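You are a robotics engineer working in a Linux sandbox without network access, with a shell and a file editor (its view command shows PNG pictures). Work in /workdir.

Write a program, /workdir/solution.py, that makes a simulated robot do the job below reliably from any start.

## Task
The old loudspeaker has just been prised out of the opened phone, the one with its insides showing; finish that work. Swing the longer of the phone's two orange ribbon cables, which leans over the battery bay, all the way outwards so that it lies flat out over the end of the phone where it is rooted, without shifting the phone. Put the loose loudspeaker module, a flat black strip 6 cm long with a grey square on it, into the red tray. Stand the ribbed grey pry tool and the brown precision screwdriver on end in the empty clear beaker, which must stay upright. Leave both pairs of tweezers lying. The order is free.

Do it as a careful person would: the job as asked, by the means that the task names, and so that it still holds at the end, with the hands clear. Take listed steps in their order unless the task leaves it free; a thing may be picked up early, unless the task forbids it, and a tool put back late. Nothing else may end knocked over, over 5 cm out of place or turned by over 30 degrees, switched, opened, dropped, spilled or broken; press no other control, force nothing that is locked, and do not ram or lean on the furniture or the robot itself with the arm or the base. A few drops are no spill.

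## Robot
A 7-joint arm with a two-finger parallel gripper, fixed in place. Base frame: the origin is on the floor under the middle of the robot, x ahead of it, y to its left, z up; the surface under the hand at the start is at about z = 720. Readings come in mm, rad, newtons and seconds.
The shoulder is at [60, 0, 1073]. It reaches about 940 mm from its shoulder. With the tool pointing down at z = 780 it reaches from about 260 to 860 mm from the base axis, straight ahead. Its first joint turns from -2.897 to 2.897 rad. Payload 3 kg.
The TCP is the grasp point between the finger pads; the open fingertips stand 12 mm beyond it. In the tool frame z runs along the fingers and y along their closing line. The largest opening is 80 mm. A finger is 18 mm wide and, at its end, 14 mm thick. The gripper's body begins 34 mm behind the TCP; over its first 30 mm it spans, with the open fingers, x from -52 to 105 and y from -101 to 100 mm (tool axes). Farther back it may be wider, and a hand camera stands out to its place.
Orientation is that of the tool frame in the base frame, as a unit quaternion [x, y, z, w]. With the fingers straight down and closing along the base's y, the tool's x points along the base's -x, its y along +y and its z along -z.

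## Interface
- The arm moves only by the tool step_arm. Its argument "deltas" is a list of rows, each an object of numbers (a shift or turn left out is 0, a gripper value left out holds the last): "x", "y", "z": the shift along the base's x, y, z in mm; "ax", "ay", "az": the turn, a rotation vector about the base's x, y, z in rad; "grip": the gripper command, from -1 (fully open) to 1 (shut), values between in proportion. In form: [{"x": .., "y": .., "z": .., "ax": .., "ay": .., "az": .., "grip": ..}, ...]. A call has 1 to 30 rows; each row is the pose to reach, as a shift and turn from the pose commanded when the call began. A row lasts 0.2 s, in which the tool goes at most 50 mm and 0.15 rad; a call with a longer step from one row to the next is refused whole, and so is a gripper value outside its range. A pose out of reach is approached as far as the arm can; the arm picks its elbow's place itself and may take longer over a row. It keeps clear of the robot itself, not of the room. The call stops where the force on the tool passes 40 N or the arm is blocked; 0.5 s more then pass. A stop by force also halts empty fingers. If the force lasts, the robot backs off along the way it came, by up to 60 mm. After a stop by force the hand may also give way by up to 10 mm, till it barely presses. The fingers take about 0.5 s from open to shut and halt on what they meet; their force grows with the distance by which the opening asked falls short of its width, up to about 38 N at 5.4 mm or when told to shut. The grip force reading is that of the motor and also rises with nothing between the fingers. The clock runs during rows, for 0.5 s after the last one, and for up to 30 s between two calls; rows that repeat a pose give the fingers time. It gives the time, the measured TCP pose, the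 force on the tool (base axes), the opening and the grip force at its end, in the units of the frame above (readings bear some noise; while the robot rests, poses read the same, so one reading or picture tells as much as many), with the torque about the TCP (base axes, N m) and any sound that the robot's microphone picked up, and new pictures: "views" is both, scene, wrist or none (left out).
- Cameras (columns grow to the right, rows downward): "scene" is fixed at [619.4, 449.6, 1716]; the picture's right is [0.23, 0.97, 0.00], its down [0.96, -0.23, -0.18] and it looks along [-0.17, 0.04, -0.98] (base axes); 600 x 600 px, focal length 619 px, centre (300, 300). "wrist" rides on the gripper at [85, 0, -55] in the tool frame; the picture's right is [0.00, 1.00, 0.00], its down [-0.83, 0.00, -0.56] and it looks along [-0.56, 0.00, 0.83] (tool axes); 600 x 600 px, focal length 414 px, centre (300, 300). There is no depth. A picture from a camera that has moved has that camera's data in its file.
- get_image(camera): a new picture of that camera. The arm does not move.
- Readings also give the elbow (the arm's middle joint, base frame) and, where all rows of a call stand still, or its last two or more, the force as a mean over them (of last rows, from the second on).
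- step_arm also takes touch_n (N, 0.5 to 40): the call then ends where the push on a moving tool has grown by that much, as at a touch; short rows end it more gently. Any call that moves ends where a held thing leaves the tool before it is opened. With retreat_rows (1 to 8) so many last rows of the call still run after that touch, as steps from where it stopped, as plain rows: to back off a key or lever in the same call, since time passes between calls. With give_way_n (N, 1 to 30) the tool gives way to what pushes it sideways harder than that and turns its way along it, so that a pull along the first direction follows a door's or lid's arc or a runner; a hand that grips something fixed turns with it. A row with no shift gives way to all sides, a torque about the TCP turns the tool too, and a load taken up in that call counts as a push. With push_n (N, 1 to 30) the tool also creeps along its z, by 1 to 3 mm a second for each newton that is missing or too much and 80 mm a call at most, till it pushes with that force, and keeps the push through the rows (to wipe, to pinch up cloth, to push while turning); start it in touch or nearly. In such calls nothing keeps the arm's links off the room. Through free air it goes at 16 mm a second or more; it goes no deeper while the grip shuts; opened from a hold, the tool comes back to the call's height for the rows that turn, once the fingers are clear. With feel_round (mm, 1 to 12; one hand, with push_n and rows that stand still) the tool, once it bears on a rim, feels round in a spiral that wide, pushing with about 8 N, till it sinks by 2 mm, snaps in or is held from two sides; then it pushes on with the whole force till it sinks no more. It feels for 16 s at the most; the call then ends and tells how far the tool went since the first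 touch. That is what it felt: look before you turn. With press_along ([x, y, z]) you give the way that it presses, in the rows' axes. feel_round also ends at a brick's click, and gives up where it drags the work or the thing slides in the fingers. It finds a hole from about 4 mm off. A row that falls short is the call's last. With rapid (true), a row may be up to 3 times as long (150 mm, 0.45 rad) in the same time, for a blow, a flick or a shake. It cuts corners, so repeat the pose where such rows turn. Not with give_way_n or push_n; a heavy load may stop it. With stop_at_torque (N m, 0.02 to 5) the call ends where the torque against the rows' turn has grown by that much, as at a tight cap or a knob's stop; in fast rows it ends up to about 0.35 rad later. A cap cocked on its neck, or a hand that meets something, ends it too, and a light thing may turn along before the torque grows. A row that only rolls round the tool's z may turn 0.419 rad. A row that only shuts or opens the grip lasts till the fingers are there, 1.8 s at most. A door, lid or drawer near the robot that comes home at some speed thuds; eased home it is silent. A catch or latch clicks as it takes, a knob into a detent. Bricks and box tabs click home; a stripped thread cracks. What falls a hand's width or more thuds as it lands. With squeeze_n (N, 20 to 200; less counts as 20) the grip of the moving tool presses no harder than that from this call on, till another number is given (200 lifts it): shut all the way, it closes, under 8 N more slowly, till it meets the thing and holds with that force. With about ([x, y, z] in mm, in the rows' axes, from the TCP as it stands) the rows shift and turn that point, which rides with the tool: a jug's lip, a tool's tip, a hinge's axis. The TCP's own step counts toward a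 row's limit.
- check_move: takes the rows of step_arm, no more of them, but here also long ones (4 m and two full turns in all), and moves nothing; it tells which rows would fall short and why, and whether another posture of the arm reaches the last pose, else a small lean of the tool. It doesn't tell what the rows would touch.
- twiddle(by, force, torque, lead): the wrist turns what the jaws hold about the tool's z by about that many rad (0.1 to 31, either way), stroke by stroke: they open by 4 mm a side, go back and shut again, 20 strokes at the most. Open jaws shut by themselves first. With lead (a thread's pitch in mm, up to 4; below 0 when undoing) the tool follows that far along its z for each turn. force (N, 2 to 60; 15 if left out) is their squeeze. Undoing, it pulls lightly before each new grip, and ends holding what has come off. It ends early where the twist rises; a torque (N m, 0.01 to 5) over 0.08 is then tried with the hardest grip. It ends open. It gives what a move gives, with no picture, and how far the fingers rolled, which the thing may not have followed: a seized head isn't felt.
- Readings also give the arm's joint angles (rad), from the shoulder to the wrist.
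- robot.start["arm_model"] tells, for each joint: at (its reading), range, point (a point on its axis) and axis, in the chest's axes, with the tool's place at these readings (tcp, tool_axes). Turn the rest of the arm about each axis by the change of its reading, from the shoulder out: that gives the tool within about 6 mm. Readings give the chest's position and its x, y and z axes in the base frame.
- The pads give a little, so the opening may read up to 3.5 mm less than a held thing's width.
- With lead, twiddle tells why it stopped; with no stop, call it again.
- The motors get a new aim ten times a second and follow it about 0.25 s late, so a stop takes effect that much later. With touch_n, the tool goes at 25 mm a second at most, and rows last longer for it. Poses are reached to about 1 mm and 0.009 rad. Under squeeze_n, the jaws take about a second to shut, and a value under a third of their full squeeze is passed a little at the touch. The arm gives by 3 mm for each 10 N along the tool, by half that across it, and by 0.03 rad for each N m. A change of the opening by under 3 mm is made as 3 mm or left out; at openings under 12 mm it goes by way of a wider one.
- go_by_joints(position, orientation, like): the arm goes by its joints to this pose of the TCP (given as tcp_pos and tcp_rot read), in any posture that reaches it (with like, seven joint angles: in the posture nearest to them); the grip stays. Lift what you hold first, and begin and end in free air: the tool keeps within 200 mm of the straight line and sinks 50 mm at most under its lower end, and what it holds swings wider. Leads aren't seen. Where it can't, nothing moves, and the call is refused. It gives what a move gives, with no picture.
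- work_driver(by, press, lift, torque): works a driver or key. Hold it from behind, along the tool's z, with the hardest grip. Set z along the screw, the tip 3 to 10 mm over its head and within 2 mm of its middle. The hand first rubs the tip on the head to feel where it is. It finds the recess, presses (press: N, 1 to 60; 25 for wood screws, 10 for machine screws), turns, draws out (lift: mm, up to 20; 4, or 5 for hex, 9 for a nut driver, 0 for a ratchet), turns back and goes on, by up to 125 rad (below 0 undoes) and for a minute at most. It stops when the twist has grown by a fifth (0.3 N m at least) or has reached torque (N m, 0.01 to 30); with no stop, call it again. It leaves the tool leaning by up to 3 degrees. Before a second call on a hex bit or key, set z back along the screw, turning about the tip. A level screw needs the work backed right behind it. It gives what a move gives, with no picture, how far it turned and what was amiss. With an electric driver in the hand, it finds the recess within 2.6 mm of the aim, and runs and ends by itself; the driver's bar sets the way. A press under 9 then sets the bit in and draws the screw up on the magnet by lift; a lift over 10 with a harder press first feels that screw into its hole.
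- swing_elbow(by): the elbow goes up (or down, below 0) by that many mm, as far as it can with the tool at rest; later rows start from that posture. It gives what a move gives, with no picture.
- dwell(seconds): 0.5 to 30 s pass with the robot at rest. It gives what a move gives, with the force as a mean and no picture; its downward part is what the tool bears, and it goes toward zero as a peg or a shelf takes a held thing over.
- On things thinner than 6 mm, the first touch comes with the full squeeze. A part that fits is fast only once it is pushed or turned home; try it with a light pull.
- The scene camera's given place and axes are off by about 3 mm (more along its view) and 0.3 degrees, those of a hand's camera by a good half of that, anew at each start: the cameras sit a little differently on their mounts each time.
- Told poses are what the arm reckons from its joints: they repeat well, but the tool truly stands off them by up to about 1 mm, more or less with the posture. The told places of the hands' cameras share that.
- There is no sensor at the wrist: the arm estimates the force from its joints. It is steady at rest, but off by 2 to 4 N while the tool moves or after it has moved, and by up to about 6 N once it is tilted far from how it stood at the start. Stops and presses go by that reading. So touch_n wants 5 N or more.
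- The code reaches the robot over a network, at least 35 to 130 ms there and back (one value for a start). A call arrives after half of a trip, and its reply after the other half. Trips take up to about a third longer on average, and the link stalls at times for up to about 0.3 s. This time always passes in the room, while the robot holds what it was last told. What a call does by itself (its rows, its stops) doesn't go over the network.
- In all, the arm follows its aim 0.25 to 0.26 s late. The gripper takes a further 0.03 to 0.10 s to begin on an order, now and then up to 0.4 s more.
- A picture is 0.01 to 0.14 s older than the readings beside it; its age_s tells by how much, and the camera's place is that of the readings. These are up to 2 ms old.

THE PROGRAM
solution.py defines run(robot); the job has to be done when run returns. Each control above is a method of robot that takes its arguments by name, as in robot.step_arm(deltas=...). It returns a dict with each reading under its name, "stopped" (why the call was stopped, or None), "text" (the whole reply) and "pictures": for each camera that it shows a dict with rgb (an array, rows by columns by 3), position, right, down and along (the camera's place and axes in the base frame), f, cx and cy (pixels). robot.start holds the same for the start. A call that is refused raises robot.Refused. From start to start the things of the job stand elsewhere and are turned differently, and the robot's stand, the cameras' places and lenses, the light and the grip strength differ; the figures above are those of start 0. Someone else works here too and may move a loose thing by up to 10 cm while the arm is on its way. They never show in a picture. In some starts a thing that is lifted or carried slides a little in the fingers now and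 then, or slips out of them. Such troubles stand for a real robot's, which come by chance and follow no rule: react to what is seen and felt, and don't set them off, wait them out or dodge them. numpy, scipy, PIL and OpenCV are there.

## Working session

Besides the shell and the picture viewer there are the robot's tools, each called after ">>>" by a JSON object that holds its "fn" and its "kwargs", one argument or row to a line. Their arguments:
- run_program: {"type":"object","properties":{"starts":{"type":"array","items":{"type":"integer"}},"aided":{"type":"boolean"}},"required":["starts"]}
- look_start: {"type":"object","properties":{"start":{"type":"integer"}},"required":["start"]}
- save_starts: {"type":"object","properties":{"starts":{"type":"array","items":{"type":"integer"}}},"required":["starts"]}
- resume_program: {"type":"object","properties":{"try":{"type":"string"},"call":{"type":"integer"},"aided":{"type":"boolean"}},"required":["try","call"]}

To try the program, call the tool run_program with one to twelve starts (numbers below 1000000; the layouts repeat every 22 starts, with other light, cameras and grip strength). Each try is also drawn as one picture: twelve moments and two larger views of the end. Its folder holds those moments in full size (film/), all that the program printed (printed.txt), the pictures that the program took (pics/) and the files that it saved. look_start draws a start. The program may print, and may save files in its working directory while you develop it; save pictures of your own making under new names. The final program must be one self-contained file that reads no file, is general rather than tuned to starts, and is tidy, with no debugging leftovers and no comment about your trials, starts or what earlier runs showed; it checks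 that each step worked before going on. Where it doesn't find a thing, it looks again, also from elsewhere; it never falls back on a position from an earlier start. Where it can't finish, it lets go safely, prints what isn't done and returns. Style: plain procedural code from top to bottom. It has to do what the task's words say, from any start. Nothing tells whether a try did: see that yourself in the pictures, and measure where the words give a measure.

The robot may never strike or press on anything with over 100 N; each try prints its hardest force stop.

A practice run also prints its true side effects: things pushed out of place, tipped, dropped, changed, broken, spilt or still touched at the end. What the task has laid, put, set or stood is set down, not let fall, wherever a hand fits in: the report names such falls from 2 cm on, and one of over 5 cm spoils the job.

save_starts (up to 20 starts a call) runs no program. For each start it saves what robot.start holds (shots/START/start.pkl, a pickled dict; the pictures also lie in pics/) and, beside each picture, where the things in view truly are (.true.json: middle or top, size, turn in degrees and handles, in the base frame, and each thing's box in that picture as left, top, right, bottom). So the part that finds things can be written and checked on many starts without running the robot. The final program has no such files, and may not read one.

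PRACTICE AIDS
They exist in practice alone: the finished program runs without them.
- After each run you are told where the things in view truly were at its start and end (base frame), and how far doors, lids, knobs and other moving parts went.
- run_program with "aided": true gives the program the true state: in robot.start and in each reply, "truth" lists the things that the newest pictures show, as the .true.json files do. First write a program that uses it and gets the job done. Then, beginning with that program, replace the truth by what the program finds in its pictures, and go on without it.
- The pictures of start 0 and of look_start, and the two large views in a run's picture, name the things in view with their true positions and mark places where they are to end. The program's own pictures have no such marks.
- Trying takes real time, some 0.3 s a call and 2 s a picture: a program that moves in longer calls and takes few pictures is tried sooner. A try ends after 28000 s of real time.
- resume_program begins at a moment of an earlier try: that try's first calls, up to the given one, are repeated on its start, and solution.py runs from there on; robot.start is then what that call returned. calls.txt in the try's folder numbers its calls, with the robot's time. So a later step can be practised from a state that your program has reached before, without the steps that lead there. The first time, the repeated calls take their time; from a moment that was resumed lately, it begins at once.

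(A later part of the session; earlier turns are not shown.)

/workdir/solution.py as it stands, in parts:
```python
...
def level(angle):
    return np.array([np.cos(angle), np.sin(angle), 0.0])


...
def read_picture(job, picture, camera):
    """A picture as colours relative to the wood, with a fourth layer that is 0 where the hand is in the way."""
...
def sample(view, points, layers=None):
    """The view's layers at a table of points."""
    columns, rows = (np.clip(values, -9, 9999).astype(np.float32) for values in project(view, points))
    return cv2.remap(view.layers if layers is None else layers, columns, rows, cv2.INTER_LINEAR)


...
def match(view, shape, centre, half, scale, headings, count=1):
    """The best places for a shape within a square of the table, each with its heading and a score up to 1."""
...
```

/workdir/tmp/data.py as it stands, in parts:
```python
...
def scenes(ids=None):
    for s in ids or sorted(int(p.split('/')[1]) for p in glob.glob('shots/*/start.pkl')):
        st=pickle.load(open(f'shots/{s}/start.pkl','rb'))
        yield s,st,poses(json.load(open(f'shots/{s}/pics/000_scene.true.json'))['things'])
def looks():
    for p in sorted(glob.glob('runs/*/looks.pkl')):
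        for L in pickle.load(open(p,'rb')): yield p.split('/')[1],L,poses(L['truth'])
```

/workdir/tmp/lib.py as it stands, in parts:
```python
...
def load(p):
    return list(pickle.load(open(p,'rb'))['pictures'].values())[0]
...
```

```bash
cd /workdir; cat dev/b_arm.py; cat dev/c_see.py
```

```text
# ---------------------------------------------------------------- geometry and the arm

def turn(vector):
    return Rotation.from_rotvec(vector).as_matrix()


def turn_between(start, end):
    return Rotation.from_matrix(end @ np.swapaxes(start, -1, -2)).as_rotvec()


def level(angle):
    return np.array([np.cos(angle), np.sin(angle), 0.0])


def bearing(vector):
    return np.arctan2(vector[1], vector[0])


def hand_axes(heading, lean=0.0, roll=0.0):
    """Tool axes with the camera looking towards heading; lean swings the fingers that way, roll to the left."""
    ahead = level(heading)
    left = np.cross(UP, ahead)
    return turn(ahead * roll) @ turn(-left * lean) @ np.column_stack([-ahead, left, -UP])


def forward(job, joints):
    """For rows of joint angles: the TCP, the tool axes, and each joint's point and axis."""
    model = job.model
    rotation = np.tile(np.eye(3), (len(joints), 1, 1))
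    shift = np.tile(job.chest, (len(joints), 1))
    points, axes = [], []
    for j in range(7):
        points.append(rotation @ model["point"][j] + shift)
        axes.append(rotation @ model["axis"][j])
        step = turn(axes[j] * (joints[:, j:j + 1] - model["at"][j]))
        rotation = step @ rotation
        shift = np.einsum("nij,nj->ni", step, shift - points[j]) + points[j]
    return (rotation @ model["tcp"] + shift, rotation @ model["tool_axes"].T,
            np.stack(points, 1), np.stack(axes, 1))


def postures(job, places, frames):
    """Elbow-up joint angles for rows of poses, and which poses they reach with room to spare."""
    low, high = job.model["range"][:, 0] + 0.12, job.model["range"][:, 1] - 0.12
    low[3] = 0.62
    wrists = places - 207 * frames[:, :, 2] - job.shoulder
    swing = np.arctan2(wrists[:, 1], wrists[:, 0])
    roll = swing - np.arctan2(-frames[:, 0, 1], frames[:, 1, 1])
    middle = (low[6] + high[6]) / 2
    joints = np.tile([0.0, 0.7, 0.0, 1.5, 0.0, 1.0, 0.0], (len(places), 1))
    joints[:, 0], joints[:, 6] = swing, (roll - middle + np.pi) % (2 * np.pi) - np.pi + middle
    freedom = np.tile([1.0, 1.0, 0.2, 1.0, 1.0, 1.0, 1.0], (len(places), 1))
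    weight = freedom
    for _ in range(40):
        tcp, tool, points, axes = forward(job, joints)
        error = np.hstack([(places - tcp) / 300, turn_between(tool, frames)])
        jacobian = np.concatenate([np.cross(axes, tcp[:, None] - points) / 300, axes], 2) * weight[:, :, None]
        normal = np.swapaxes(jacobian, 1, 2) @ jacobian + 0.002 * np.eye(6)
        step = weight * (jacobian @ np.linalg.solve(normal, error[:, :, None]))[:, :, 0]
        wanted = joints + step / np.maximum(1, np.abs(step).max(1, keepdims=True) / 0.3)
        joints = np.clip(wanted, low, high)
        weight = np.where(joints == wanted, freedom, 0.05)
    return joints, np.abs(error).max(1) < 0.003


def note(job, reply):
    job.reply = reply
    job.place = np.array(reply["tcp_pos"], float)
    job.frame = Rotation.from_quat(reply["tcp_rot"]).as_matrix()
    job.joints = np.array(reply["joint angles"], float)
    job.opening = reply["opening"]


def follow(job, poses, opening=None, **options):
    """Runs the tool through closely spaced poses; False if it was stopped on the way."""
    for first in range(0, len(poses), 30):
        rows = []
        for place, frame in poses[first:first + 30]:
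            values = [*(place - job.place), *turn_between(job.frame, frame)]
            rows.append(dict(zip(("x", "y", "z", "ax", "ay", "az"), map(float, values))))
            if opening is not None:
                rows[-1]["grip"] = float(1 - opening / 40)
        note(job, job.robot.step_arm(deltas=rows, **options))
        if job.reply["stopped"]:
            return False
    return True


def line(start, end, pace):
    """Poses from start (left out) to end, at most pace apart."""
    shift, twist = end[0] - start[0], turn_between(start[1], end[1])
    count = int(max(1, np.ceil(np.linalg.norm(shift) / pace), np.ceil(np.linalg.norm(twist) / 0.11)))
    return [(start[0] + shift * k / count, turn(twist * k / count) @ start[1]) for k in range(1, count + 1)]


def is_at(job, place, frame):
    return np.linalg.norm(job.place - place) < 3 and np.linalg.norm(turn_between(job.frame, frame)) < 0.04


def move(job, place, frame=None, pace=30.0, **options):
    """Goes straight to a pose; True if it got there."""
    frame = job.frame if frame is None else frame
    return follow(job, line((job.place, job.frame), (place, frame), pace), **options) and is_at(job, place, frame)


def raised(job, place, frame):
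    """The place, lifted so that the hand and what it holds pass over everything."""
    lowest = place[2] + (np.vstack([hand_shape(job.opening), job.load]) @ frame[2]).min()
    return place + UP * max(0.0, CEILING - lowest)


def travel(job, place, frame, opening=None):
    """Goes up, over the bench and down to a pose; True if it got there."""
    start = raised(job, job.place, job.frame)
    if start[2] > job.place[2] + 2:
        move(job, start)
    above = raised(job, place, frame)
    goal = postures(job, above[None], frame[None])[0][0]
    count = int(np.abs(goal - job.joints).max() / 0.2) + 2
    places, frames = forward(job, np.linspace(job.joints, goal, count))[:2]
    stations = [(job.place, job.frame)] + [(raised(job, p, f), f) for p, f in zip(places[1:-1], frames[1:-1])]
    stations.append((above, frame))
    follow(job, [pose for a, b in zip(stations, stations[1:]) for pose in line(a, b, 38.0)], opening)
    if not is_at(job, above, frame) or np.abs(job.joints - goal).max() > 0.7:
        print("DBG repost", np.round(job.joints, 2), np.round(goal, 2), np.round(job.place - above, 1), job.reply["stopped"])
        try:
            move(job, job.place + 40 * UP)
            note(job, job.robot.go_by_joints(position=(above + 40 * UP).tolist(), like=goal.tolist(),
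                                             orientation=Rotation.from_matrix(frame).as_quat().tolist()))
        except job.robot.Refused:
            return False
    return is_at(job, place, frame) or move(job, place, frame)


def block(x, y, z, spacing):
    """Points on the faces of a box."""
    ticks = [np.linspace(a, b, int(np.ceil(abs(b - a) / spacing)) + 1) for a, b in (x, y, z)]
    grid = np.stack(np.meshgrid(*ticks, indexing="ij"), -1)
    inside = np.zeros(grid.shape[:3], bool)
    inside[1:-1, 1:-1, 1:-1] = True
    return grid[~inside]


HAND_BODY = np.vstack([
    block((-23, 23), (-103, 103), (-52, -34), 6), block((-31, 31), (-103, 103), (-110, -66), 15),
    block((-53, -32), (-17, 17), (-84, -47), 7), block((74, 104), (-14, 14), (-84, -55), 8),
    block((30, 74), (-6, 6), (-98, -76), 12), block((-70, 45), (-85, 50), (-160, -114), 25)])
FINGER = np.vstack([block((-9, 9), (0, 14), (-8, 12), 4.7), block((-10, 10), (8, 20), (-17, -12), 5),
                    block((-10.5, 10.5), (12, 26), (-33, -22), 5.5)])


def hand_shape(opening):
    finger = FINGER + [0, opening / 2, 0]
    return np.vstack([finger, finger * [1, -1, 1], HAND_BODY])


def begin(robot):
    model = {key: np.array(value, float) for key, value in robot.start["arm_model"].items()}
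    chest = np.array(robot.start["chest position"], float)
    job = SimpleNamespace(robot=robot, model=model, chest=chest, shoulder=chest + model["point"][1],
                          load=np.zeros((0, 3)))
    note(job, robot.start)
    return job


def look_from(job, target, height, least_turn=0.0):
    """A hand pose from which the camera sees the target well from above."""
    outward = bearing(target - job.shoulder)
    places, frames, costs = [], [], []
    for heading, lean, slant, spread in product(np.arange(-1.8, 3.3, 0.3), (-0.3, 0, 0.3), (0.1, 0.3, 0.5, 0.7), (0, 0.3)):
        frame = turn(np.cross(level(outward), UP) * spread) @ hand_axes(outward + heading, lean)
        sight = level(outward + heading) * np.tan(slant) - UP
        aside = np.arccos(sight @ frame @ CAMERA_ALONG / np.linalg.norm(sight))
        below = sight @ frame @ np.cross(CAMERA_ALONG, [0, 1, 0])
        if aside < 0.36 and below < 0.05:
            places.append(raised(job, target - sight * height - frame @ CAMERA_AT, frame))
            frames.append(frame)
            costs.append(slant + aside + 0.3 * spread)
    places, frames = np.array(places), np.array(frames)
    joints, reached = postures(job, places, frames)
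    costs = np.array(costs) + 0.12 * np.abs(joints - job.joints).max(1) + 9 * ~reached
    costs += 3 * (np.linalg.norm(turn_between(job.frame[None], frames), axis=1) < least_turn)
    return places[costs.argmin()], frames[costs.argmin()]


# ---------------------------------------------------------------- pictures

def project(view, points):
    """Columns and rows at which the view shows points."""
    offset = points - view.position
    depth = np.maximum(offset @ view.along, 1e-3)
    return (view.cx - 0.5 + view.f * (offset @ view.right) / depth,
            view.cy - 0.5 + view.f * (offset @ view.down) / depth)


def blur(image, sigma):
    return cv2.GaussianBlur(image.astype(np.float32), (0, 0), sigma)


def read_picture(job, picture, camera):
    """A picture as colours relative to the wood, with a fourth layer that is 0 where the hand is in the way."""
    view = SimpleNamespace(**{key: np.asarray(picture[key], float)
                              for key in ("position", "right", "down", "along", "f", "cx", "cy")})
    logs = np.log(picture["rgb"].astype(np.float32) + 12)
    colours = np.dstack([logs[..., 1], logs[..., 0] - logs[..., 1], logs[..., 2] - logs[..., 1]])
    light, red, blue = np.moveaxis(blur(colours, 1.2), 2, 0)
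    wood = (light > 4.2) & (red > -0.08) & (red < 0.33) & (blue > -0.75) & (blue < -0.17)
    colours -= np.median(colours[wood], 0) if wood.sum() > 2000 else np.float32([5.2, 0.12, -0.38])
    small = cv2.resize(np.dstack([colours[..., 0] * wood, wood]).astype(np.float32), None, fx=0.2, fy=0.2,
                       interpolation=cv2.INTER_AREA)
    small = blur(small, 7)
    colours[..., 0] -= cv2.resize(small[..., 0] / (small[..., 1] + 0.01), wood.shape[::-1])
    free = np.ones(wood.shape, np.uint8)
    if camera == "wrist":
        finger = FINGER + [0, job.opening / 2, 0]
        for part in (finger, finger * [1, -1, 1], job.load):
            if len(part):
                outline = np.clip(np.column_stack(project(view, job.place + part @ job.frame.T)), -3000, 3000)
                cv2.fillConvexPoly(free, cv2.convexHull(outline.astype(np.int32)), 0)
        free = cv2.erode(free, np.ones((25, 25), np.uint8))
    view.layers = np.dstack([colours * free[..., None], free]).astype(np.float32)
    return view


def take(job, camera):
    return read_picture(job, job.robot.get_image(camera=camera)["pictures"][camera], camera)


def sample(view, points, layers=None):
    """The view's layers at a table of points."""
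    columns, rows = (np.clip(values, -9, 9999).astype(np.float32) for values in project(view, points))
    return cv2.remap(view.layers if layers is None else layers, columns, rows, cv2.INTER_LINEAR)


def flatten(view, centre, half, scale, height):
    """The view as a square map (rows along y, columns along x) of a level over the table, and its ticks."""
    ticks = np.arange(-round(half / scale), round(half / scale) + 1) * scale
    x, y = np.meshgrid(centre[0] + ticks, centre[1] + ticks)
    pixels = scale * view.f / (view.position[2] - TABLE)
    layers = blur(view.layers, 0.4 * pixels) if pixels > 1.3 else view.layers
    return sample(view, np.dstack([x, y, np.full(x.shape, TABLE + height)]), layers), x, y


def is_red(layers):
    return (layers[..., 1] > 0.3) & (layers[..., 2] > 0.1)


def is_clutter(layers):
    """Where something other than wood shows; glare and light shadows count as wood."""
    light, red, blue = layers[..., 0], layers[..., 1], layers[..., 2]
    return (light < -0.55) | (np.abs(red) > 0.2) | (blue < -0.35) | (blue > 0.22 + np.clip(light, 0, 0.12))


def stencil(shape, scale, softness):
    """The shape painted on wood, and the weight of each of its pixels."""
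    margin = 2.0 * shape.scale + 2.0
    half = np.ceil((np.hypot(*np.abs([p[:4] for p in shape.patches]).max(0)[[0, 2]]) + margin + 2) / scale)
    u, v = np.meshgrid(*[np.arange(-half, half + 1) * scale] * 2)
    paint, weight = np.zeros(u.shape + (3,)), np.zeros(u.shape)
    for u0, u1, v0, v1, colour in shape.patches:
        along, across = np.minimum(u - u0, u1 - u), np.minimum(v - v0, v1 - v)
        cover = (np.clip(along / scale + 0.5, 0, 1) * np.clip(across / scale + 0.5, 0, 1))[..., None]
        paint += cover * (colour - paint)
        weight = np.maximum(weight, np.clip((np.minimum(along, across) + margin) / scale, 0, 1))
    return blur(paint, max(0.3, softness / scale)), weight.astype(np.float32)


def match(view, shape, centre, half, scale, headings, count=1):
    """The best places for a shape within a square of the table, each with its heading and a score up to 1."""
    emphasis = np.float32([1.0, 2.0, 2.0])
    paint, weight = stencil(shape, scale, 0.7 * (view.position[2] - TABLE) / view.f)
    rim = len(weight) // 2
    layers, x, y = flatten(view, centre, half + rim * scale, scale, shape.height)
    if shape is TRAY:
        foot = flatten(view, centre, half + rim * scale, scale, 0.4 * shape.height)[0]
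        colours = (is_red(layers) & (is_red(foot) | (foot[..., 3] < 0.5)))[..., None] * np.float32(RED)
    else:
        colours = np.clip(layers[..., :3], [-1.1, -0.35, -0.2], [0.15, 0.3, 0.5]) * ~is_red(layers)[..., None]
    colours, paint = (colours * emphasis).astype(np.float32), paint * emphasis
    energy, seen = (colours ** 2).sum(2), 0.3 + 0.7 * layers[..., 3]
    x, y = x[rim:-rim, rim:-rim], y[rim:-rim, rim:-rim]
    best, best_heading = np.zeros(x.shape), np.zeros(x.shape)
    for heading in headings:
        spin = cv2.getRotationMatrix2D((rim, rim), -np.degrees(heading), 1)
        turned, mask = (cv2.warpAffine(image, spin, weight.shape) for image in (paint, weight))
        shared = cv2.matchTemplate(colours, turned * mask[..., None], cv2.TM_CCORR)
        score = 2 * shared / (cv2.matchTemplate(energy, mask, cv2.TM_CCORR)
                              + cv2.matchTemplate(seen, (turned ** 2).sum(2) * mask, cv2.TM_CCORR))
        best_heading[score > best] = heading
        best = np.maximum(best, score)
    found = []
    for _ in range(count):
        at = np.unravel_index(best.argmax(), best.shape)
        found.append(SimpleNamespace(place=np.array([x[at], y[at], TABLE]), heading=best_heading[at], score=best[at]))
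        best[np.hypot(x - x[at], y - y[at]) < 40] = 0
    return found


def refine(view, shape, guess):
    fine = max(0.5, shape.scale / 4)
    headings = guess.heading + np.arange(-0.08, 0.081, 0.01)
    return match(view, shape, guess.place, 4 * shape.scale, fine, headings)[0]


def search(view, shape, centre, half, count=1):
    """The likeliest places for a shape at any heading, best first."""
    guesses = match(view, shape, centre, half, shape.scale, np.arange(0, 2 * np.pi, np.pi / 36), count + 1)
    return sorted((refine(view, shape, guess) for guess in guesses), key=lambda found: -found.score)[:count]


def beaker_scores(view, places, gap):
    """How well the faint edges of the beaker's foot and rim show, for each of the places."""
    ring = np.column_stack([np.cos(np.arange(48) * np.pi / 24), np.sin(np.arange(48) * np.pi / 24), np.zeros(48)])
    eye = view.position
    smooth = blur(view.layers, max(0.6, 0.4 * gap * view.f / (eye[2] - TABLE)))
    light = np.where(is_clutter(smooth) | (smooth[..., 3] < 0.99), np.nan, smooth[..., 0]).astype(np.float32)
    shades, tints = [], []
    for side in (-gap, gap):
        offsets = np.vstack([ring * (BEAKER_FOOT + side), ring * (BEAKER_RADIUS + 0.8 * side) + UP * BEAKER_HEIGHT])
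        points = places[:, None] + offsets
        rays = (points - eye)[..., :2] / (eye[2] - points[..., 2:])
        spans = [np.linalg.norm(eye[:2] + rays * (eye[2] - TABLE - share * BEAKER_HEIGHT) - places[:, None, :2], axis=2)
                 - BEAKER_FOOT - share * (BEAKER_RADIUS - BEAKER_FOOT) for share in (0, 0.25, 0.5, 0.75, 1)]
        tints.append((np.min(spans, 0) < 0) & (np.max(spans, 0) > 0))
        shades.append(np.where(sample(view, points)[..., 3] > 0.99, sample(view, points, light), np.nan))
    expected = tints[1].astype(float) - tints[0]
    step = np.nan_to_num(np.clip((shades[0] - shades[1]) / 0.08, -1, 1))
    return (expected * step).sum(1) / np.maximum(np.abs(expected).sum(1), 48)


def search_beaker(view, centre, half, count=1):
    """The likeliest places for the beaker, best first."""
    layers, x, y = flatten(view, centre, half, 3.0, 0.0)
    wood = blur(~is_clutter(layers) * layers[..., 3], 8) > 0.4
    places = np.column_stack([x[wood], y[wood], np.full(wood.sum(), TABLE)])
    if not len(places):
        return [SimpleNamespace(place=np.array(centre), heading=0.0, score=0.0)]
    scores = np.hstack([beaker_scores(view, places[k:k + 5000], 3.0) for k in range(0, len(places), 5000)])
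    nudges = np.array([(a, b, 0) for a, b in product(np.arange(-3, 3.1, 0.5), repeat=2)])
    found = []
    for _ in range(count):
        guess = places[scores.argmax()]
        fine = beaker_scores(view, guess + nudges, 2.5)
        close = fine >= fine.max() - 0.03
        found.append(SimpleNamespace(place=guess + nudges[close].mean(0), heading=0.0, score=fine.max()))
        scores[np.linalg.norm(places - guess, axis=1) < 50] = -1
    return sorted(found, key=lambda beaker: -beaker.score)
```

```bash
cd /workdir; cat dev/z_collect.py; cat tmp/data.py; cat tmp/evalsee.py; cat tmp/lib.py
```

```text
import pickle
def run(robot):
    job=begin(robot)
    T={t['name']:t for t in robot.start['truth']}
    c=T['wide orange flat cable']; sp=T['old loudspeaker module']
    rot=turn(UP*np.radians(sp['yaw']+90))
    ph=np.array(c['pivot'])+rot@[-25,50,-3]
    tg=[('phone',ph),('speaker',sp['centre']),('driver',T['precision screwdriver']['centre']),('pry',T['ribbed pry tool']['centre']),('beaker',T['clear water beaker']['centre']),('beaker2',T['clear water beaker']['centre']),('tray',T['red job tray']['centre'])]
    out=[]
    for n,p in tg:
        p=np.array(p,float)
        place,frame=look_from(job,p,360 if n=='tray' else 250,1.2 if n=='beaker2' else 0)
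        ok=travel(job,place,frame)
        r=robot.get_image(camera='wrist')
        print(n,ok,np.round(place),np.round(job.place-place,1),job.joints,job.reply['clock'])
        out.append(dict(name=n,pic=r['pictures']['wrist'],truth=r['truth'],place=job.place,frame=job.frame,opening=job.opening))
    pickle.dump(out,open('looks.pkl','wb'))
import pickle,json,glob,numpy as np
def poses(T):
    d={t['name']:t for t in T}; o={}
    def lv(a): return np.array([np.cos(a),np.sin(a),0])
    if 'old loudspeaker module' in d:
        t=d['old loudspeaker module']; o['speaker']=(np.array(t['centre'],float),np.radians(t['yaw']+90))
    if 'opened phone' in d:
        t=d['opened phone']; o['phone']=(np.array(t['centre'],float),np.radians(t['yaw']))
    elif 'wide orange flat cable' in d:
        t=d['wide orange flat cable']; a=np.arctan2(t['axis'][1],t['axis'][0])-np.arctan2(-.13,-.99)+np.radians(-92)
        o['phone']=(np.array(t['pivot'])-49.1*lv(a)-26.7*lv(a+np.pi/2)-[0,0,3],a)
    if 'precision screwdriver' in d:
        t=d['precision screwdriver']; a=np.radians(t['yaw']+180); o['driver']=(np.array(t['centre'])-5*lv(a),a)
    if 'ribbed pry tool' in d:
        t=d['ribbed pry tool']; o['pry']=(np.array(t['centre'],float),np.radians(t['yaw']))
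    if 'clear water beaker' in d: o['beaker']=(np.array(d['clear water beaker']['centre'],float),0)
    if 'red job tray' in d: t=d['red job tray']; o['tray']=(np.array(t['centre'],float),np.radians(t['yaw']+90))
    return o
def scenes(ids=None):
    for s in ids or sorted(int(p.split('/')[1]) for p in glob.glob('shots/*/start.pkl')):
        st=pickle.load(open(f'shots/{s}/start.pkl','rb'))
        yield s,st,poses(json.load(open(f'shots/{s}/pics/000_scene.true.json'))['things'])
def looks():
    for p in sorted(glob.glob('runs/*/looks.pkl')):
        for L in pickle.load(open(p,'rb')): yield p.split('/')[1],L,poses(L['truth'])
import sys,time; sys.path.insert(0,'tmp'); sys.path.insert(0,'.')
from data import *
import solution as S
from types import SimpleNamespace as NS
SH=dict(phone=S.PHONE,speaker=S.SPEAKER,driver=S.DRIVER,pry=S.PRY,tray=S.TRAY)
def rep(k,F,P):
    e=np.linalg.norm(F[0].place[:2]-P[k][0][:2]); da=(np.degrees(F[0].heading-P[k][1])+180)%360-180
    if k=='tray': da=(da+90)%180-90
    if k=='beaker': da=0
    return '%s%s %.2f/%.2f e%.1f a%.0f'%('!!' if e>14 or abs(da)>8 else '',k[:3],F[0].score,F[1].score,e,da)
if 'w' in sys.argv[1]:
  for n,L,P in looks():
    k=L['name'].strip('2'); job=NS(place=L['place'],frame=L['frame'],opening=L['opening'],load=np.zeros((0,3)))
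    v=S.read_picture(job,L['pic'],'wrist'); t=time.time()
    F=S.search_beaker(v,P[k][0]+[20,10,0],130,2) if k=='beaker' else S.search(v,SH[k],P[k][0]+[20,10,0],130,2)
    print(n,rep(k,F,P),'%.1fs'%(time.time()-t),end='\n' if k=='tray' else ' | ')
if 's' in sys.argv[1]:
  for s,st,P in scenes(eval(sys.argv[2]) if len(sys.argv)>2 else None):
    v=S.read_picture(None,st['pictures']['scene'],'scene'); c=v.position+v.along*(S.TABLE-v.position[2])/v.along[2]
    o=[];t=time.time()
    for k in (sys.argv[3].split(',') if len(sys.argv)>3 else list(SH)+['beaker']):
        F=S.search_beaker(v,c,520,2) if k=='beaker' else S.search(v,SH[k],c,520,2)
        o.append(rep(k,F,P))
    print(s,' | '.join(o),'%.0fs'%(time.time()-t),flush=True)
import pickle,cv2,numpy as np
from scipy.spatial.transform import Rotation as Rot
def proj(c,P):
    d=np.asarray(P,float)-c['position']; z=d@c['along']
    return np.stack([c['cx']+c['f']*(d@c['right'])/z,c['cy']+c['f']*(d@c['down'])/z],-1)
def load(p):
    return list(pickle.load(open(p,'rb'))['pictures'].values())[0]
def top(c,x0,x1,y0,y1,z,s,grid=20):
    yy,xx=np.meshgrid(np.arange(y0,y1,1/s),np.arange(x0,x1,1/s))
    uv=proj(c,np.stack([xx,yy,np.full_like(xx,z)],-1)).astype(np.float32)
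    im=cv2.remap(c['rgb'][:,:,::-1].copy(),uv[...,0]-.5,uv[...,1]-.5,cv2.INTER_CUBIC)
    if grid:
      for x in range(x0,x1,grid):
        cv2.putText(im,str(x),(0,int((x-x0)*s)),0,.4,(0,0,255),1)
        for y in range(y0,y1,grid): cv2.circle(im,(int((y-y0)*s),int((x-x0)*s)),1,(0,0,255),-1)
      for y in range(y0,y1,grid): cv2.putText(im,str(y),(int((y-y0)*s),12),0,.4,(0,0,255),1)
    return im
```

View /workdir/start0/pics/000_scene.png

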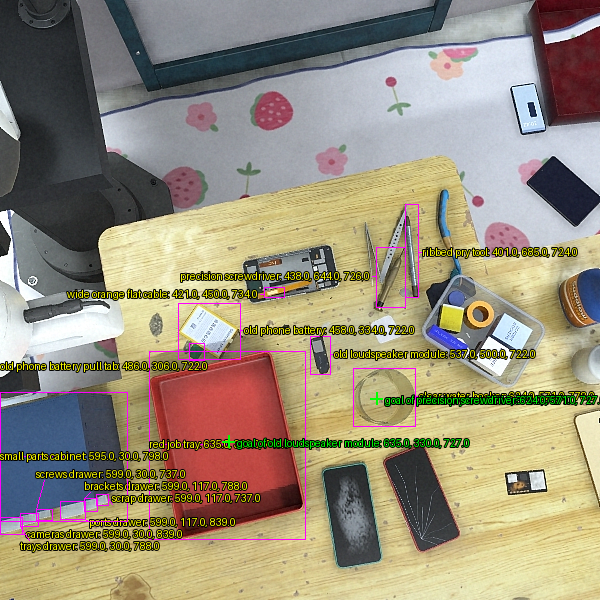

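```bash
cd /workdir; ls runs/006_start5 runs/006_start5/pics; python3 -c "
import json
d=json.load(open('shots/0/pics/000_scene.true.json'))
for t in d['things']: print({k:v for k,v in t.items() if k not in ('box',)})
"
```

```text
runs/006_start5:
calls.txt
film
film.png
looks.pkl
pics
printed.txt
solution.py

runs/006_start5/pics:
000_scene.json
000_scene.png
000_wrist.json
000_wrist.png
002_wrist.json
002_wrist.png
004_wrist.json
004_wrist.png
007_wrist.json
007_wrist.png
009_wrist.json
009_wrist.png
011_wrist.json
011_wrist.png
014_wrist.json
014_wrist.png
016_wrist.json
016_wrist.png
{'name': 'wide orange flat cable', 'centre': [421.0, 450.0, 734.0], 'moves': 'turns', 'axis': [-0.99, -0.13, 0.0], 'pivot': [421.0, 433.0, 727.0], 'now': 158.0, 'shut_open': [0.0, 180.0]}
{'name': 'old loudspeaker module', 'centre': [537.0, 500.0, 722.0], 'size': [21.0, 59.0, 3.0], 'yaw': -90.0, 'tilt': 0, 'foot_top_z': [720.0, 723.0]}
{'name': 'red job tray', 'centre': [635.0, 330.0, 745.0], 'size': [190.0, 240.0, 50.0], 'yaw': -90.0, 'tilt': 0, 'foot_top_z': [720.0, 770.0]}
{'name': 'ribbed pry tool', 'centre': [401.0, 685.0, 724.0], 'size': [160.0, 9.0, 9.0], 'yaw': 171.0, 'tilt': 0, 'foot_top_z': [720.0, 729.0]}
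{'name': 'clear water beaker', 'centre': [624.0, 571.0, 778.0], 'size': [80.0, 78.0, 115.0], 'yaw': -81.0, 'tilt': 0, 'foot_top_z': [720.0, 835.0]}
{'name': 'precision screwdriver', 'centre': [438.0, 644.0, 726.0], 'size': [109.0, 12.0, 12.0], 'yaw': -37.0, 'tilt': 1, 'foot_top_z': [719.0, 734.0]}
{'name': 'ports drawer', 'centre': [599.0, 117.0, 839.0], 'handles': [[676.0, 117.0, 836.0]], 'moves': 'slides', 'axis': [1.0, 0.0, 0.0], 'now': 0.0, 'shut_open': [0.0, 105.0]}
{'name': 'cameras drawer', 'centre': [599.0, 30.0, 839.0], 'handles': [[676.0, 30.0, 836.0]], 'moves': 'slides', 'axis': [1.0, 0.0, 0.0], 'now': 0.0, 'shut_open': [0.0, 105.0]}
{'name': 'brackets drawer', 'centre': [599.0, 117.0, 788.0], 'handles': [[676.0, 117.0, 785.0]], 'moves': 'slides', 'axis': [1.0, 0.0, 0.0], 'now': 0.0, 'shut_open': [0.0, 105.0]}
{'name': 'small parts cabinet', 'centre': [595.0, 30.0, 798.0], 'size': [264.0, 140.0, 156.0], 'yaw': 90.0, 'tilt': 0, 'foot_top_z': [720.0, 876.0]}
{'name': 'trays drawer', 'centre': [599.0, 30.0, 788.0], 'handles': [[676.0, 30.0, 785.0]], 'moves': 'slides', 'axis': [1.0, 0.0, 0.0], 'now': 0.0, 'shut_open': [0.0, 105.0]}
{'name': 'scrap drawer', 'centre': [599.0, 117.0, 737.0], 'handles': [[676.0, 117.0, 734.0]], 'moves': 'slides', 'axis': [1.0, 0.0, 0.0], 'now': 0.0, 'shut_open': [0.0, 105.0]}
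{'name': 'old phone battery pull tab', 'centre': [486.0, 306.0, 722.0], 'moves': 'turns', 'axis': [-0.71, -0.7, 0.0], 'pivot': [477.0, 312.0, 724.0], 'now': -9.0, 'shut_open': [-9.0, 180.0]}
{'name': 'old phone battery', 'centre': [458.0, 334.0, 722.0], 'size': [81.0, 58.0, 4.0], 'yaw': -136.0, 'tilt': 0, 'foot_top_z': [720.0, 724.0]}
{'name': 'screws drawer', 'centre': [599.0, 30.0, 737.0], 'handles': [[676.0, 30.0, 734.0]], 'moves': 'slides', 'axis': [1.0, 0.0, 0.0], 'now': 0.0, 'shut_open': [0.0, 105.0]}
{'name': 'old phone battery lead', 'centre': [480.0, 385.0, 723.0], 'moves': 'turns', 'axis': [0.7, -0.71, 0.0], 'pivot': [487.0, 363.0, 723.0], 'now': -0.1, 'shut_open': [-10.0, 170.0]}
```

```bash
cd /workdir; python3 - <<'E'
import sys; sys.path.insert(0,'tmp')
from data import *
import cv2
import solution as S
rows=[]
for n,L,P in looks():
    if L['name'] in('pry',):
        pic=L['pic']
        from types import SimpleNamespace as NS
        v=NS(**{k:np.asarray(pic[k],float) for k in ("position","right","down","along","f","cx","cy")})
        c,a=P['pry']
        u,w=np.meshgrid(np.arange(-130,110,0.25),np.arange(-25,85,0.25))
        pts=c*[1,1,0]+[0,0,725]+u[...,None]*S.level(a)+w[...,None]*S.level(a+np.pi/2)
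        rows.append(S.sample(v,pts,pic['rgb'][:,:,::-1].copy()))
im=np.vstack([np.hstack(rows[:2]),np.hstack(rows[2:4])])
cv2.imwrite('tmp/a.png',im); print(im.shape)
E
```

```text
(880, 1920, 3)
```

View /workdir/tmp/a.png

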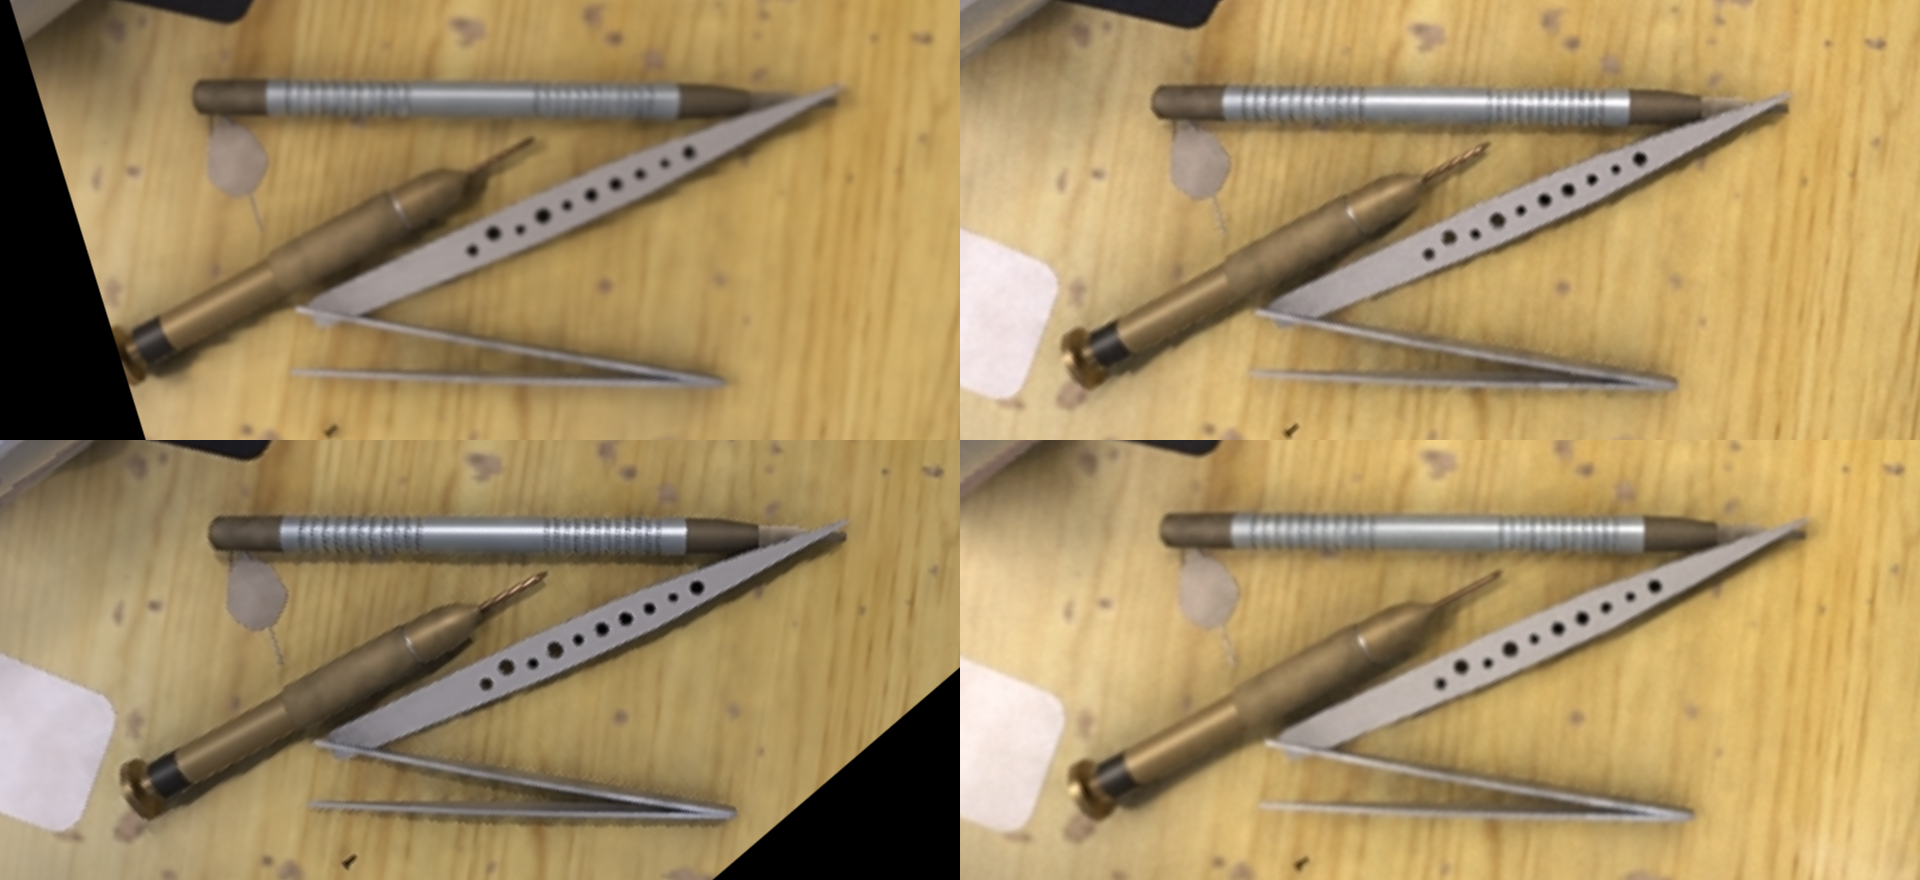

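```bash
cd /workdir; python3 - <<'E'
import sys; sys.path.insert(0,'tmp')
from data import *
import cv2
import solution as S
from types import SimpleNamespace as NS
rows=[]
for s,st,P in scenes([0,5,18,21]):
    pic=st['pictures']['scene']
    v=NS(**{k:np.asarray(pic[k],float) for k in ("position","right","down","along","f","cx","cy")})
    c,a=P['pry']
    u,w=np.meshgrid(np.arange(-400,200,0.8),np.arange(-200,400,0.8))
    pts=c*[1,1,0]+[0,0,720]+u[...,None]*S.level(a)+w[...,None]*S.level(a+np.pi/2)
    im=S.sample(v,pts,pic['rgb'][:,:,::-1].copy())
    for uu in range(-400,200,50):
        for ww in range(-200,400,50): cv2.circle(im,(int((uu+400)/.8),int((ww+200)/.8)),2,(255,0,0) if uu or ww else (0,0,255),-1)
    d=v.position-c; print(s,'cam',d@S.level(a),d@S.level(a+np.pi/2),d[2],'robot',-c@S.level(a),-c@S.level(a+np.pi/2))
    rows.append(im)
im=np.vstack([np.hstack(rows[:2]),np.hstack(rows[2:4])])
cv2.imwrite('tmp/a.png',im); print(im.shape)
E
```

```text
0 cam -252.53580665644841 198.33654821130892 992.0 robot 288.905416026092 739.2967337888019
5 cam -304.2897151967562 253.4186047342952 1010.4000000000001 robot 239.52099899633507 731.4750105367904
18 cam -371.1834305234585 375.96284511216896 1348.9 robot 387.67425008560576 754.9401802928251
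21 cam -229.20984091598075 134.80333388781884 1051.3 robot 330.4681098038373 796.5028740705703
(1500, 1500, 3)
```

View /workdir/tmp/a.png

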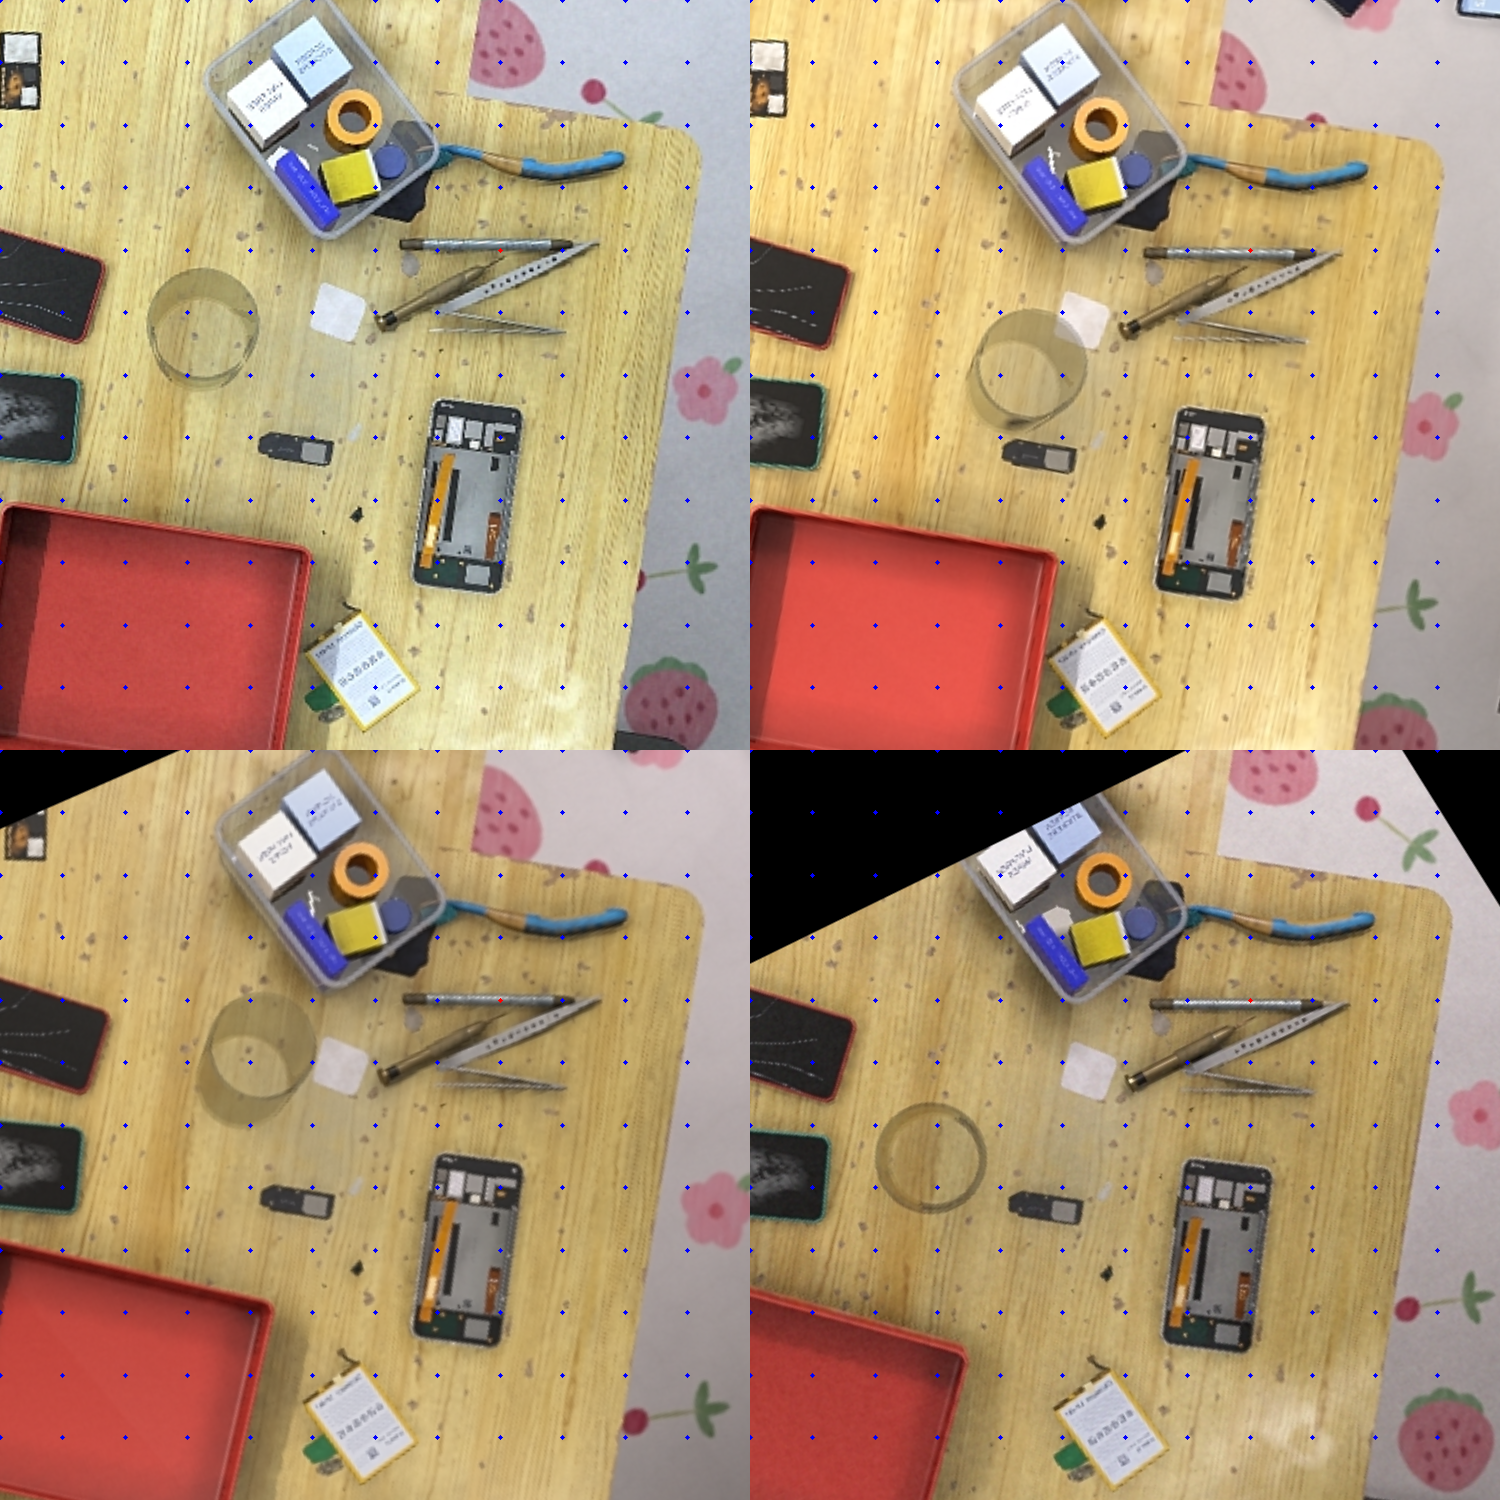

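```bash
cd /workdir; cat > tmp/avg.py <<'E'
import sys; sys.path.insert(0,'tmp'); sys.path.insert(0,'.')
from data import *
import cv2
import solution as S
from types import SimpleNamespace as NS
np.set_printoptions(precision=2,suppress=True,linewidth=200)
SH=dict(driver=S.DRIVER,pry=S.PRY,speaker=S.SPEAKER)
out=[]
for k in ('driver','pry'):
  for src in 'ws':
    ims=[]
    if src=='w': it=[(S.read_picture(NS(place=L['place'],frame=L['frame'],opening=L['opening'],load=np.zeros((0,3))),L['pic'],'wrist'),P) for n,L,P in looks() if L['name']==k]
    else: it=[(S.read_picture(None,st['pictures']['scene'],'scene'),P) for s,st,P in scenes(range(22))]
    for v,P in it:
        g=NS(place=P[k][0],heading=P[k][1])
        f=S.match(v,SH[k],g.place,9,0.7,g.heading+np.array([-.02,0,.02]))[0]
        u,w=np.meshgrid(np.arange(-95,95.1,0.5),np.arange(-20,20.1,0.5))
        pts=f.place+[0,0,SH[k].height]+u[...,None]*S.level(f.heading)+w[...,None]*S.level(f.heading+np.pi/2)
        ims.append(S.sample(v,pts)[...,:3])
    m=np.median(ims,0); sd=np.std(ims,0)
    out.append(np.hstack([np.clip((m[...,c]*g+1.3)*140,0,255) for c,g in((0,1),(2,2))]))
    print(k,src)
    for uu in ((-56.5,-48,-30,0,20,33,48) if k=='driver' else (-72,-45,-10,25,48,60)):
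        i=int((uu+95)*2)
        print(uu,'L',m[24:57:4,i-3:i+4,0].mean(1),'sd%.2f'%sd[40,i,0],'B',m[32:49:4,i-3:i+4,2].mean(1),'R%.2f'%m[40,i,1])
cv2.imwrite('tmp/a.png',cv2.resize(np.vstack(out).astype(np.uint8),None,fx=2,fy=2))
E
python3 tmp/avg.py
```

```text
driver w
-56.5 L [-0.59 -0.63 -0.54 -0.82 -0.85 -0.83 -0.74 -0.2  -0.08] sd0.05 B [-0.04 -0.07  0.   -0.03 -0.05] R0.04
-48 L [-0.08 -1.07 -0.77 -0.91 -1.27 -1.34 -1.02 -0.83 -0.22] sd0.06 B [0.36 0.37 0.33 0.22 0.11] R-0.09
-30 L [-0.12 -0.34 -0.1  -0.2  -0.47 -0.65 -0.81 -0.4   0.05] sd0.06 B [0.09 0.08 0.06 0.01 0.04] R0.02
0 L [-0.17 -0.15 -0.04 -0.09 -0.24 -0.49 -0.84 -0.92 -0.06] sd0.04 B [0.11 0.11 0.11 0.11 0.11] R0.01
20 L [-0.09 -0.23 -0.02 -0.07 -0.29 -0.51 -0.81 -0.84 -0.3 ] sd0.04 B [0.19 0.21 0.17 0.16 0.14] R-0.02
33 L [ 0.09 -0.25 -0.07 -0.12 -0.39 -0.56 -0.6  -0.31 -0.17] sd0.04 B [ 0.07  0.08  0.08  0.07 -0.01] R0.02
48 L [-0.04  0.05  0.1  -0.14 -0.32 -0.    0.09  0.08  0.07] sd0.02 B [-0.    0.08  0.02 -0.02 -0.02] R0.02
driver s
-56.5 L [-0.37 -0.66 -0.6  -0.5  -0.64 -0.69 -0.73 -0.53 -0.11] sd0.18 B [-0.04 -0.02 -0.05 -0.05 -0.06] R0.06
-48 L [-0.03 -0.43 -1.07 -0.83 -1.15 -1.38 -0.8  -0.51 -0.32] sd0.21 B [0.09 0.29 0.27 0.15 0.14] R-0.07
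-30 L [-0.16 -0.23 -0.34 -0.16 -0.4  -0.67 -0.56 -0.32 -0.09] sd0.17 B [ 0.03  0.11  0.05  0.01 -0.  ] R0.02
0 L [-0.11 -0.3  -0.24 -0.21 -0.28 -0.48 -0.76 -0.76 -0.56] sd0.14 B [0.11 0.13 0.13 0.11 0.06] R-0.01
20 L [-0.12 -0.34 -0.34 -0.21 -0.38 -0.6  -0.71 -0.62 -0.55] sd0.14 B [0.1  0.17 0.15 0.13 0.09] R-0.01
33 L [-0.09 -0.14 -0.38 -0.36 -0.57 -0.67 -0.49 -0.39 -0.35] sd0.14 B [-0.01  0.06  0.05 -0.02 -0.01] R0.02
48 L [-0.21 -0.22 -0.16 -0.31 -0.3  -0.03 -0.04 -0.04 -0.04] sd0.15 B [ 0.02 -0.02 -0.03  0.03 -0.01] R0.02
pry w
-72 L [-0.07 -0.11 -0.67 -0.42 -0.36 -0.62 -0.61 -0.29 -0.08] sd0.05 B [0.13 0.24 0.24 0.21 0.22] R-0.03
-45 L [-0.01 -0.05 -0.23  0.17  0.09 -0.21 -0.36 -0.26 -0.01] sd0.10 B [0.3  0.42 0.43 0.41 0.18] R-0.17
-10 L [ 0.06 -0.   -0.12  0.31  0.1  -0.16 -0.29 -0.29 -0.03] sd0.05 B [0.32 0.42 0.43 0.42 0.26] R-0.17
25 L [-0.06 -0.12 -0.15  0.19  0.04 -0.22 -0.38 -0.38 -0.17] sd0.08 B [0.27 0.41 0.44 0.43 0.26] R-0.17
48 L [ 0.05 -0.02 -0.41 -0.46 -0.5  -0.77 -1.   -0.51  0.08] sd0.05 B [0.04 0.21 0.22 0.22 0.1 ] R-0.03
60 L [-0.05 -0.13 -0.11 -0.2  -0.45 -0.51  0.03  0.05 -0.31] sd0.07 B [0.02 0.17 0.24 0.3  0.39] R-0.05
pry s
-72 L [-0.22 -0.23 -0.51 -0.59 -0.52 -0.76 -0.81 -0.3  -0.25] sd0.09 B [0.05 0.17 0.23 0.16 0.05] R-0.03
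-45 L [-0.03 -0.05 -0.19  0.08 -0.03 -0.34 -0.44 -0.27 -0.12] sd0.11 B [0.24 0.39 0.42 0.37 0.21] R-0.16
-10 L [ 0.06  0.01 -0.12  0.17 -0.04 -0.32 -0.46 -0.22 -0.2 ] sd0.10 B [0.25 0.39 0.42 0.38 0.23] R-0.17
25 L [-0.05 -0.07 -0.21 -0.   -0.14 -0.37 -0.53 -0.42 -0.35] sd0.11 B [0.24 0.39 0.42 0.39 0.24] R-0.17
48 L [ 0.   -0.05 -0.48 -0.65 -0.7  -0.99 -0.87 -0.17  0.06] sd0.12 B [0.03 0.14 0.22 0.2  0.24] R-0.04
60 L [-0.07 -0.1  -0.07 -0.17 -0.37 -0.09  0.04 -0.12 -0.53] sd0.16 B [0.1  0.17 0.27 0.34 0.37] R-0.05
```

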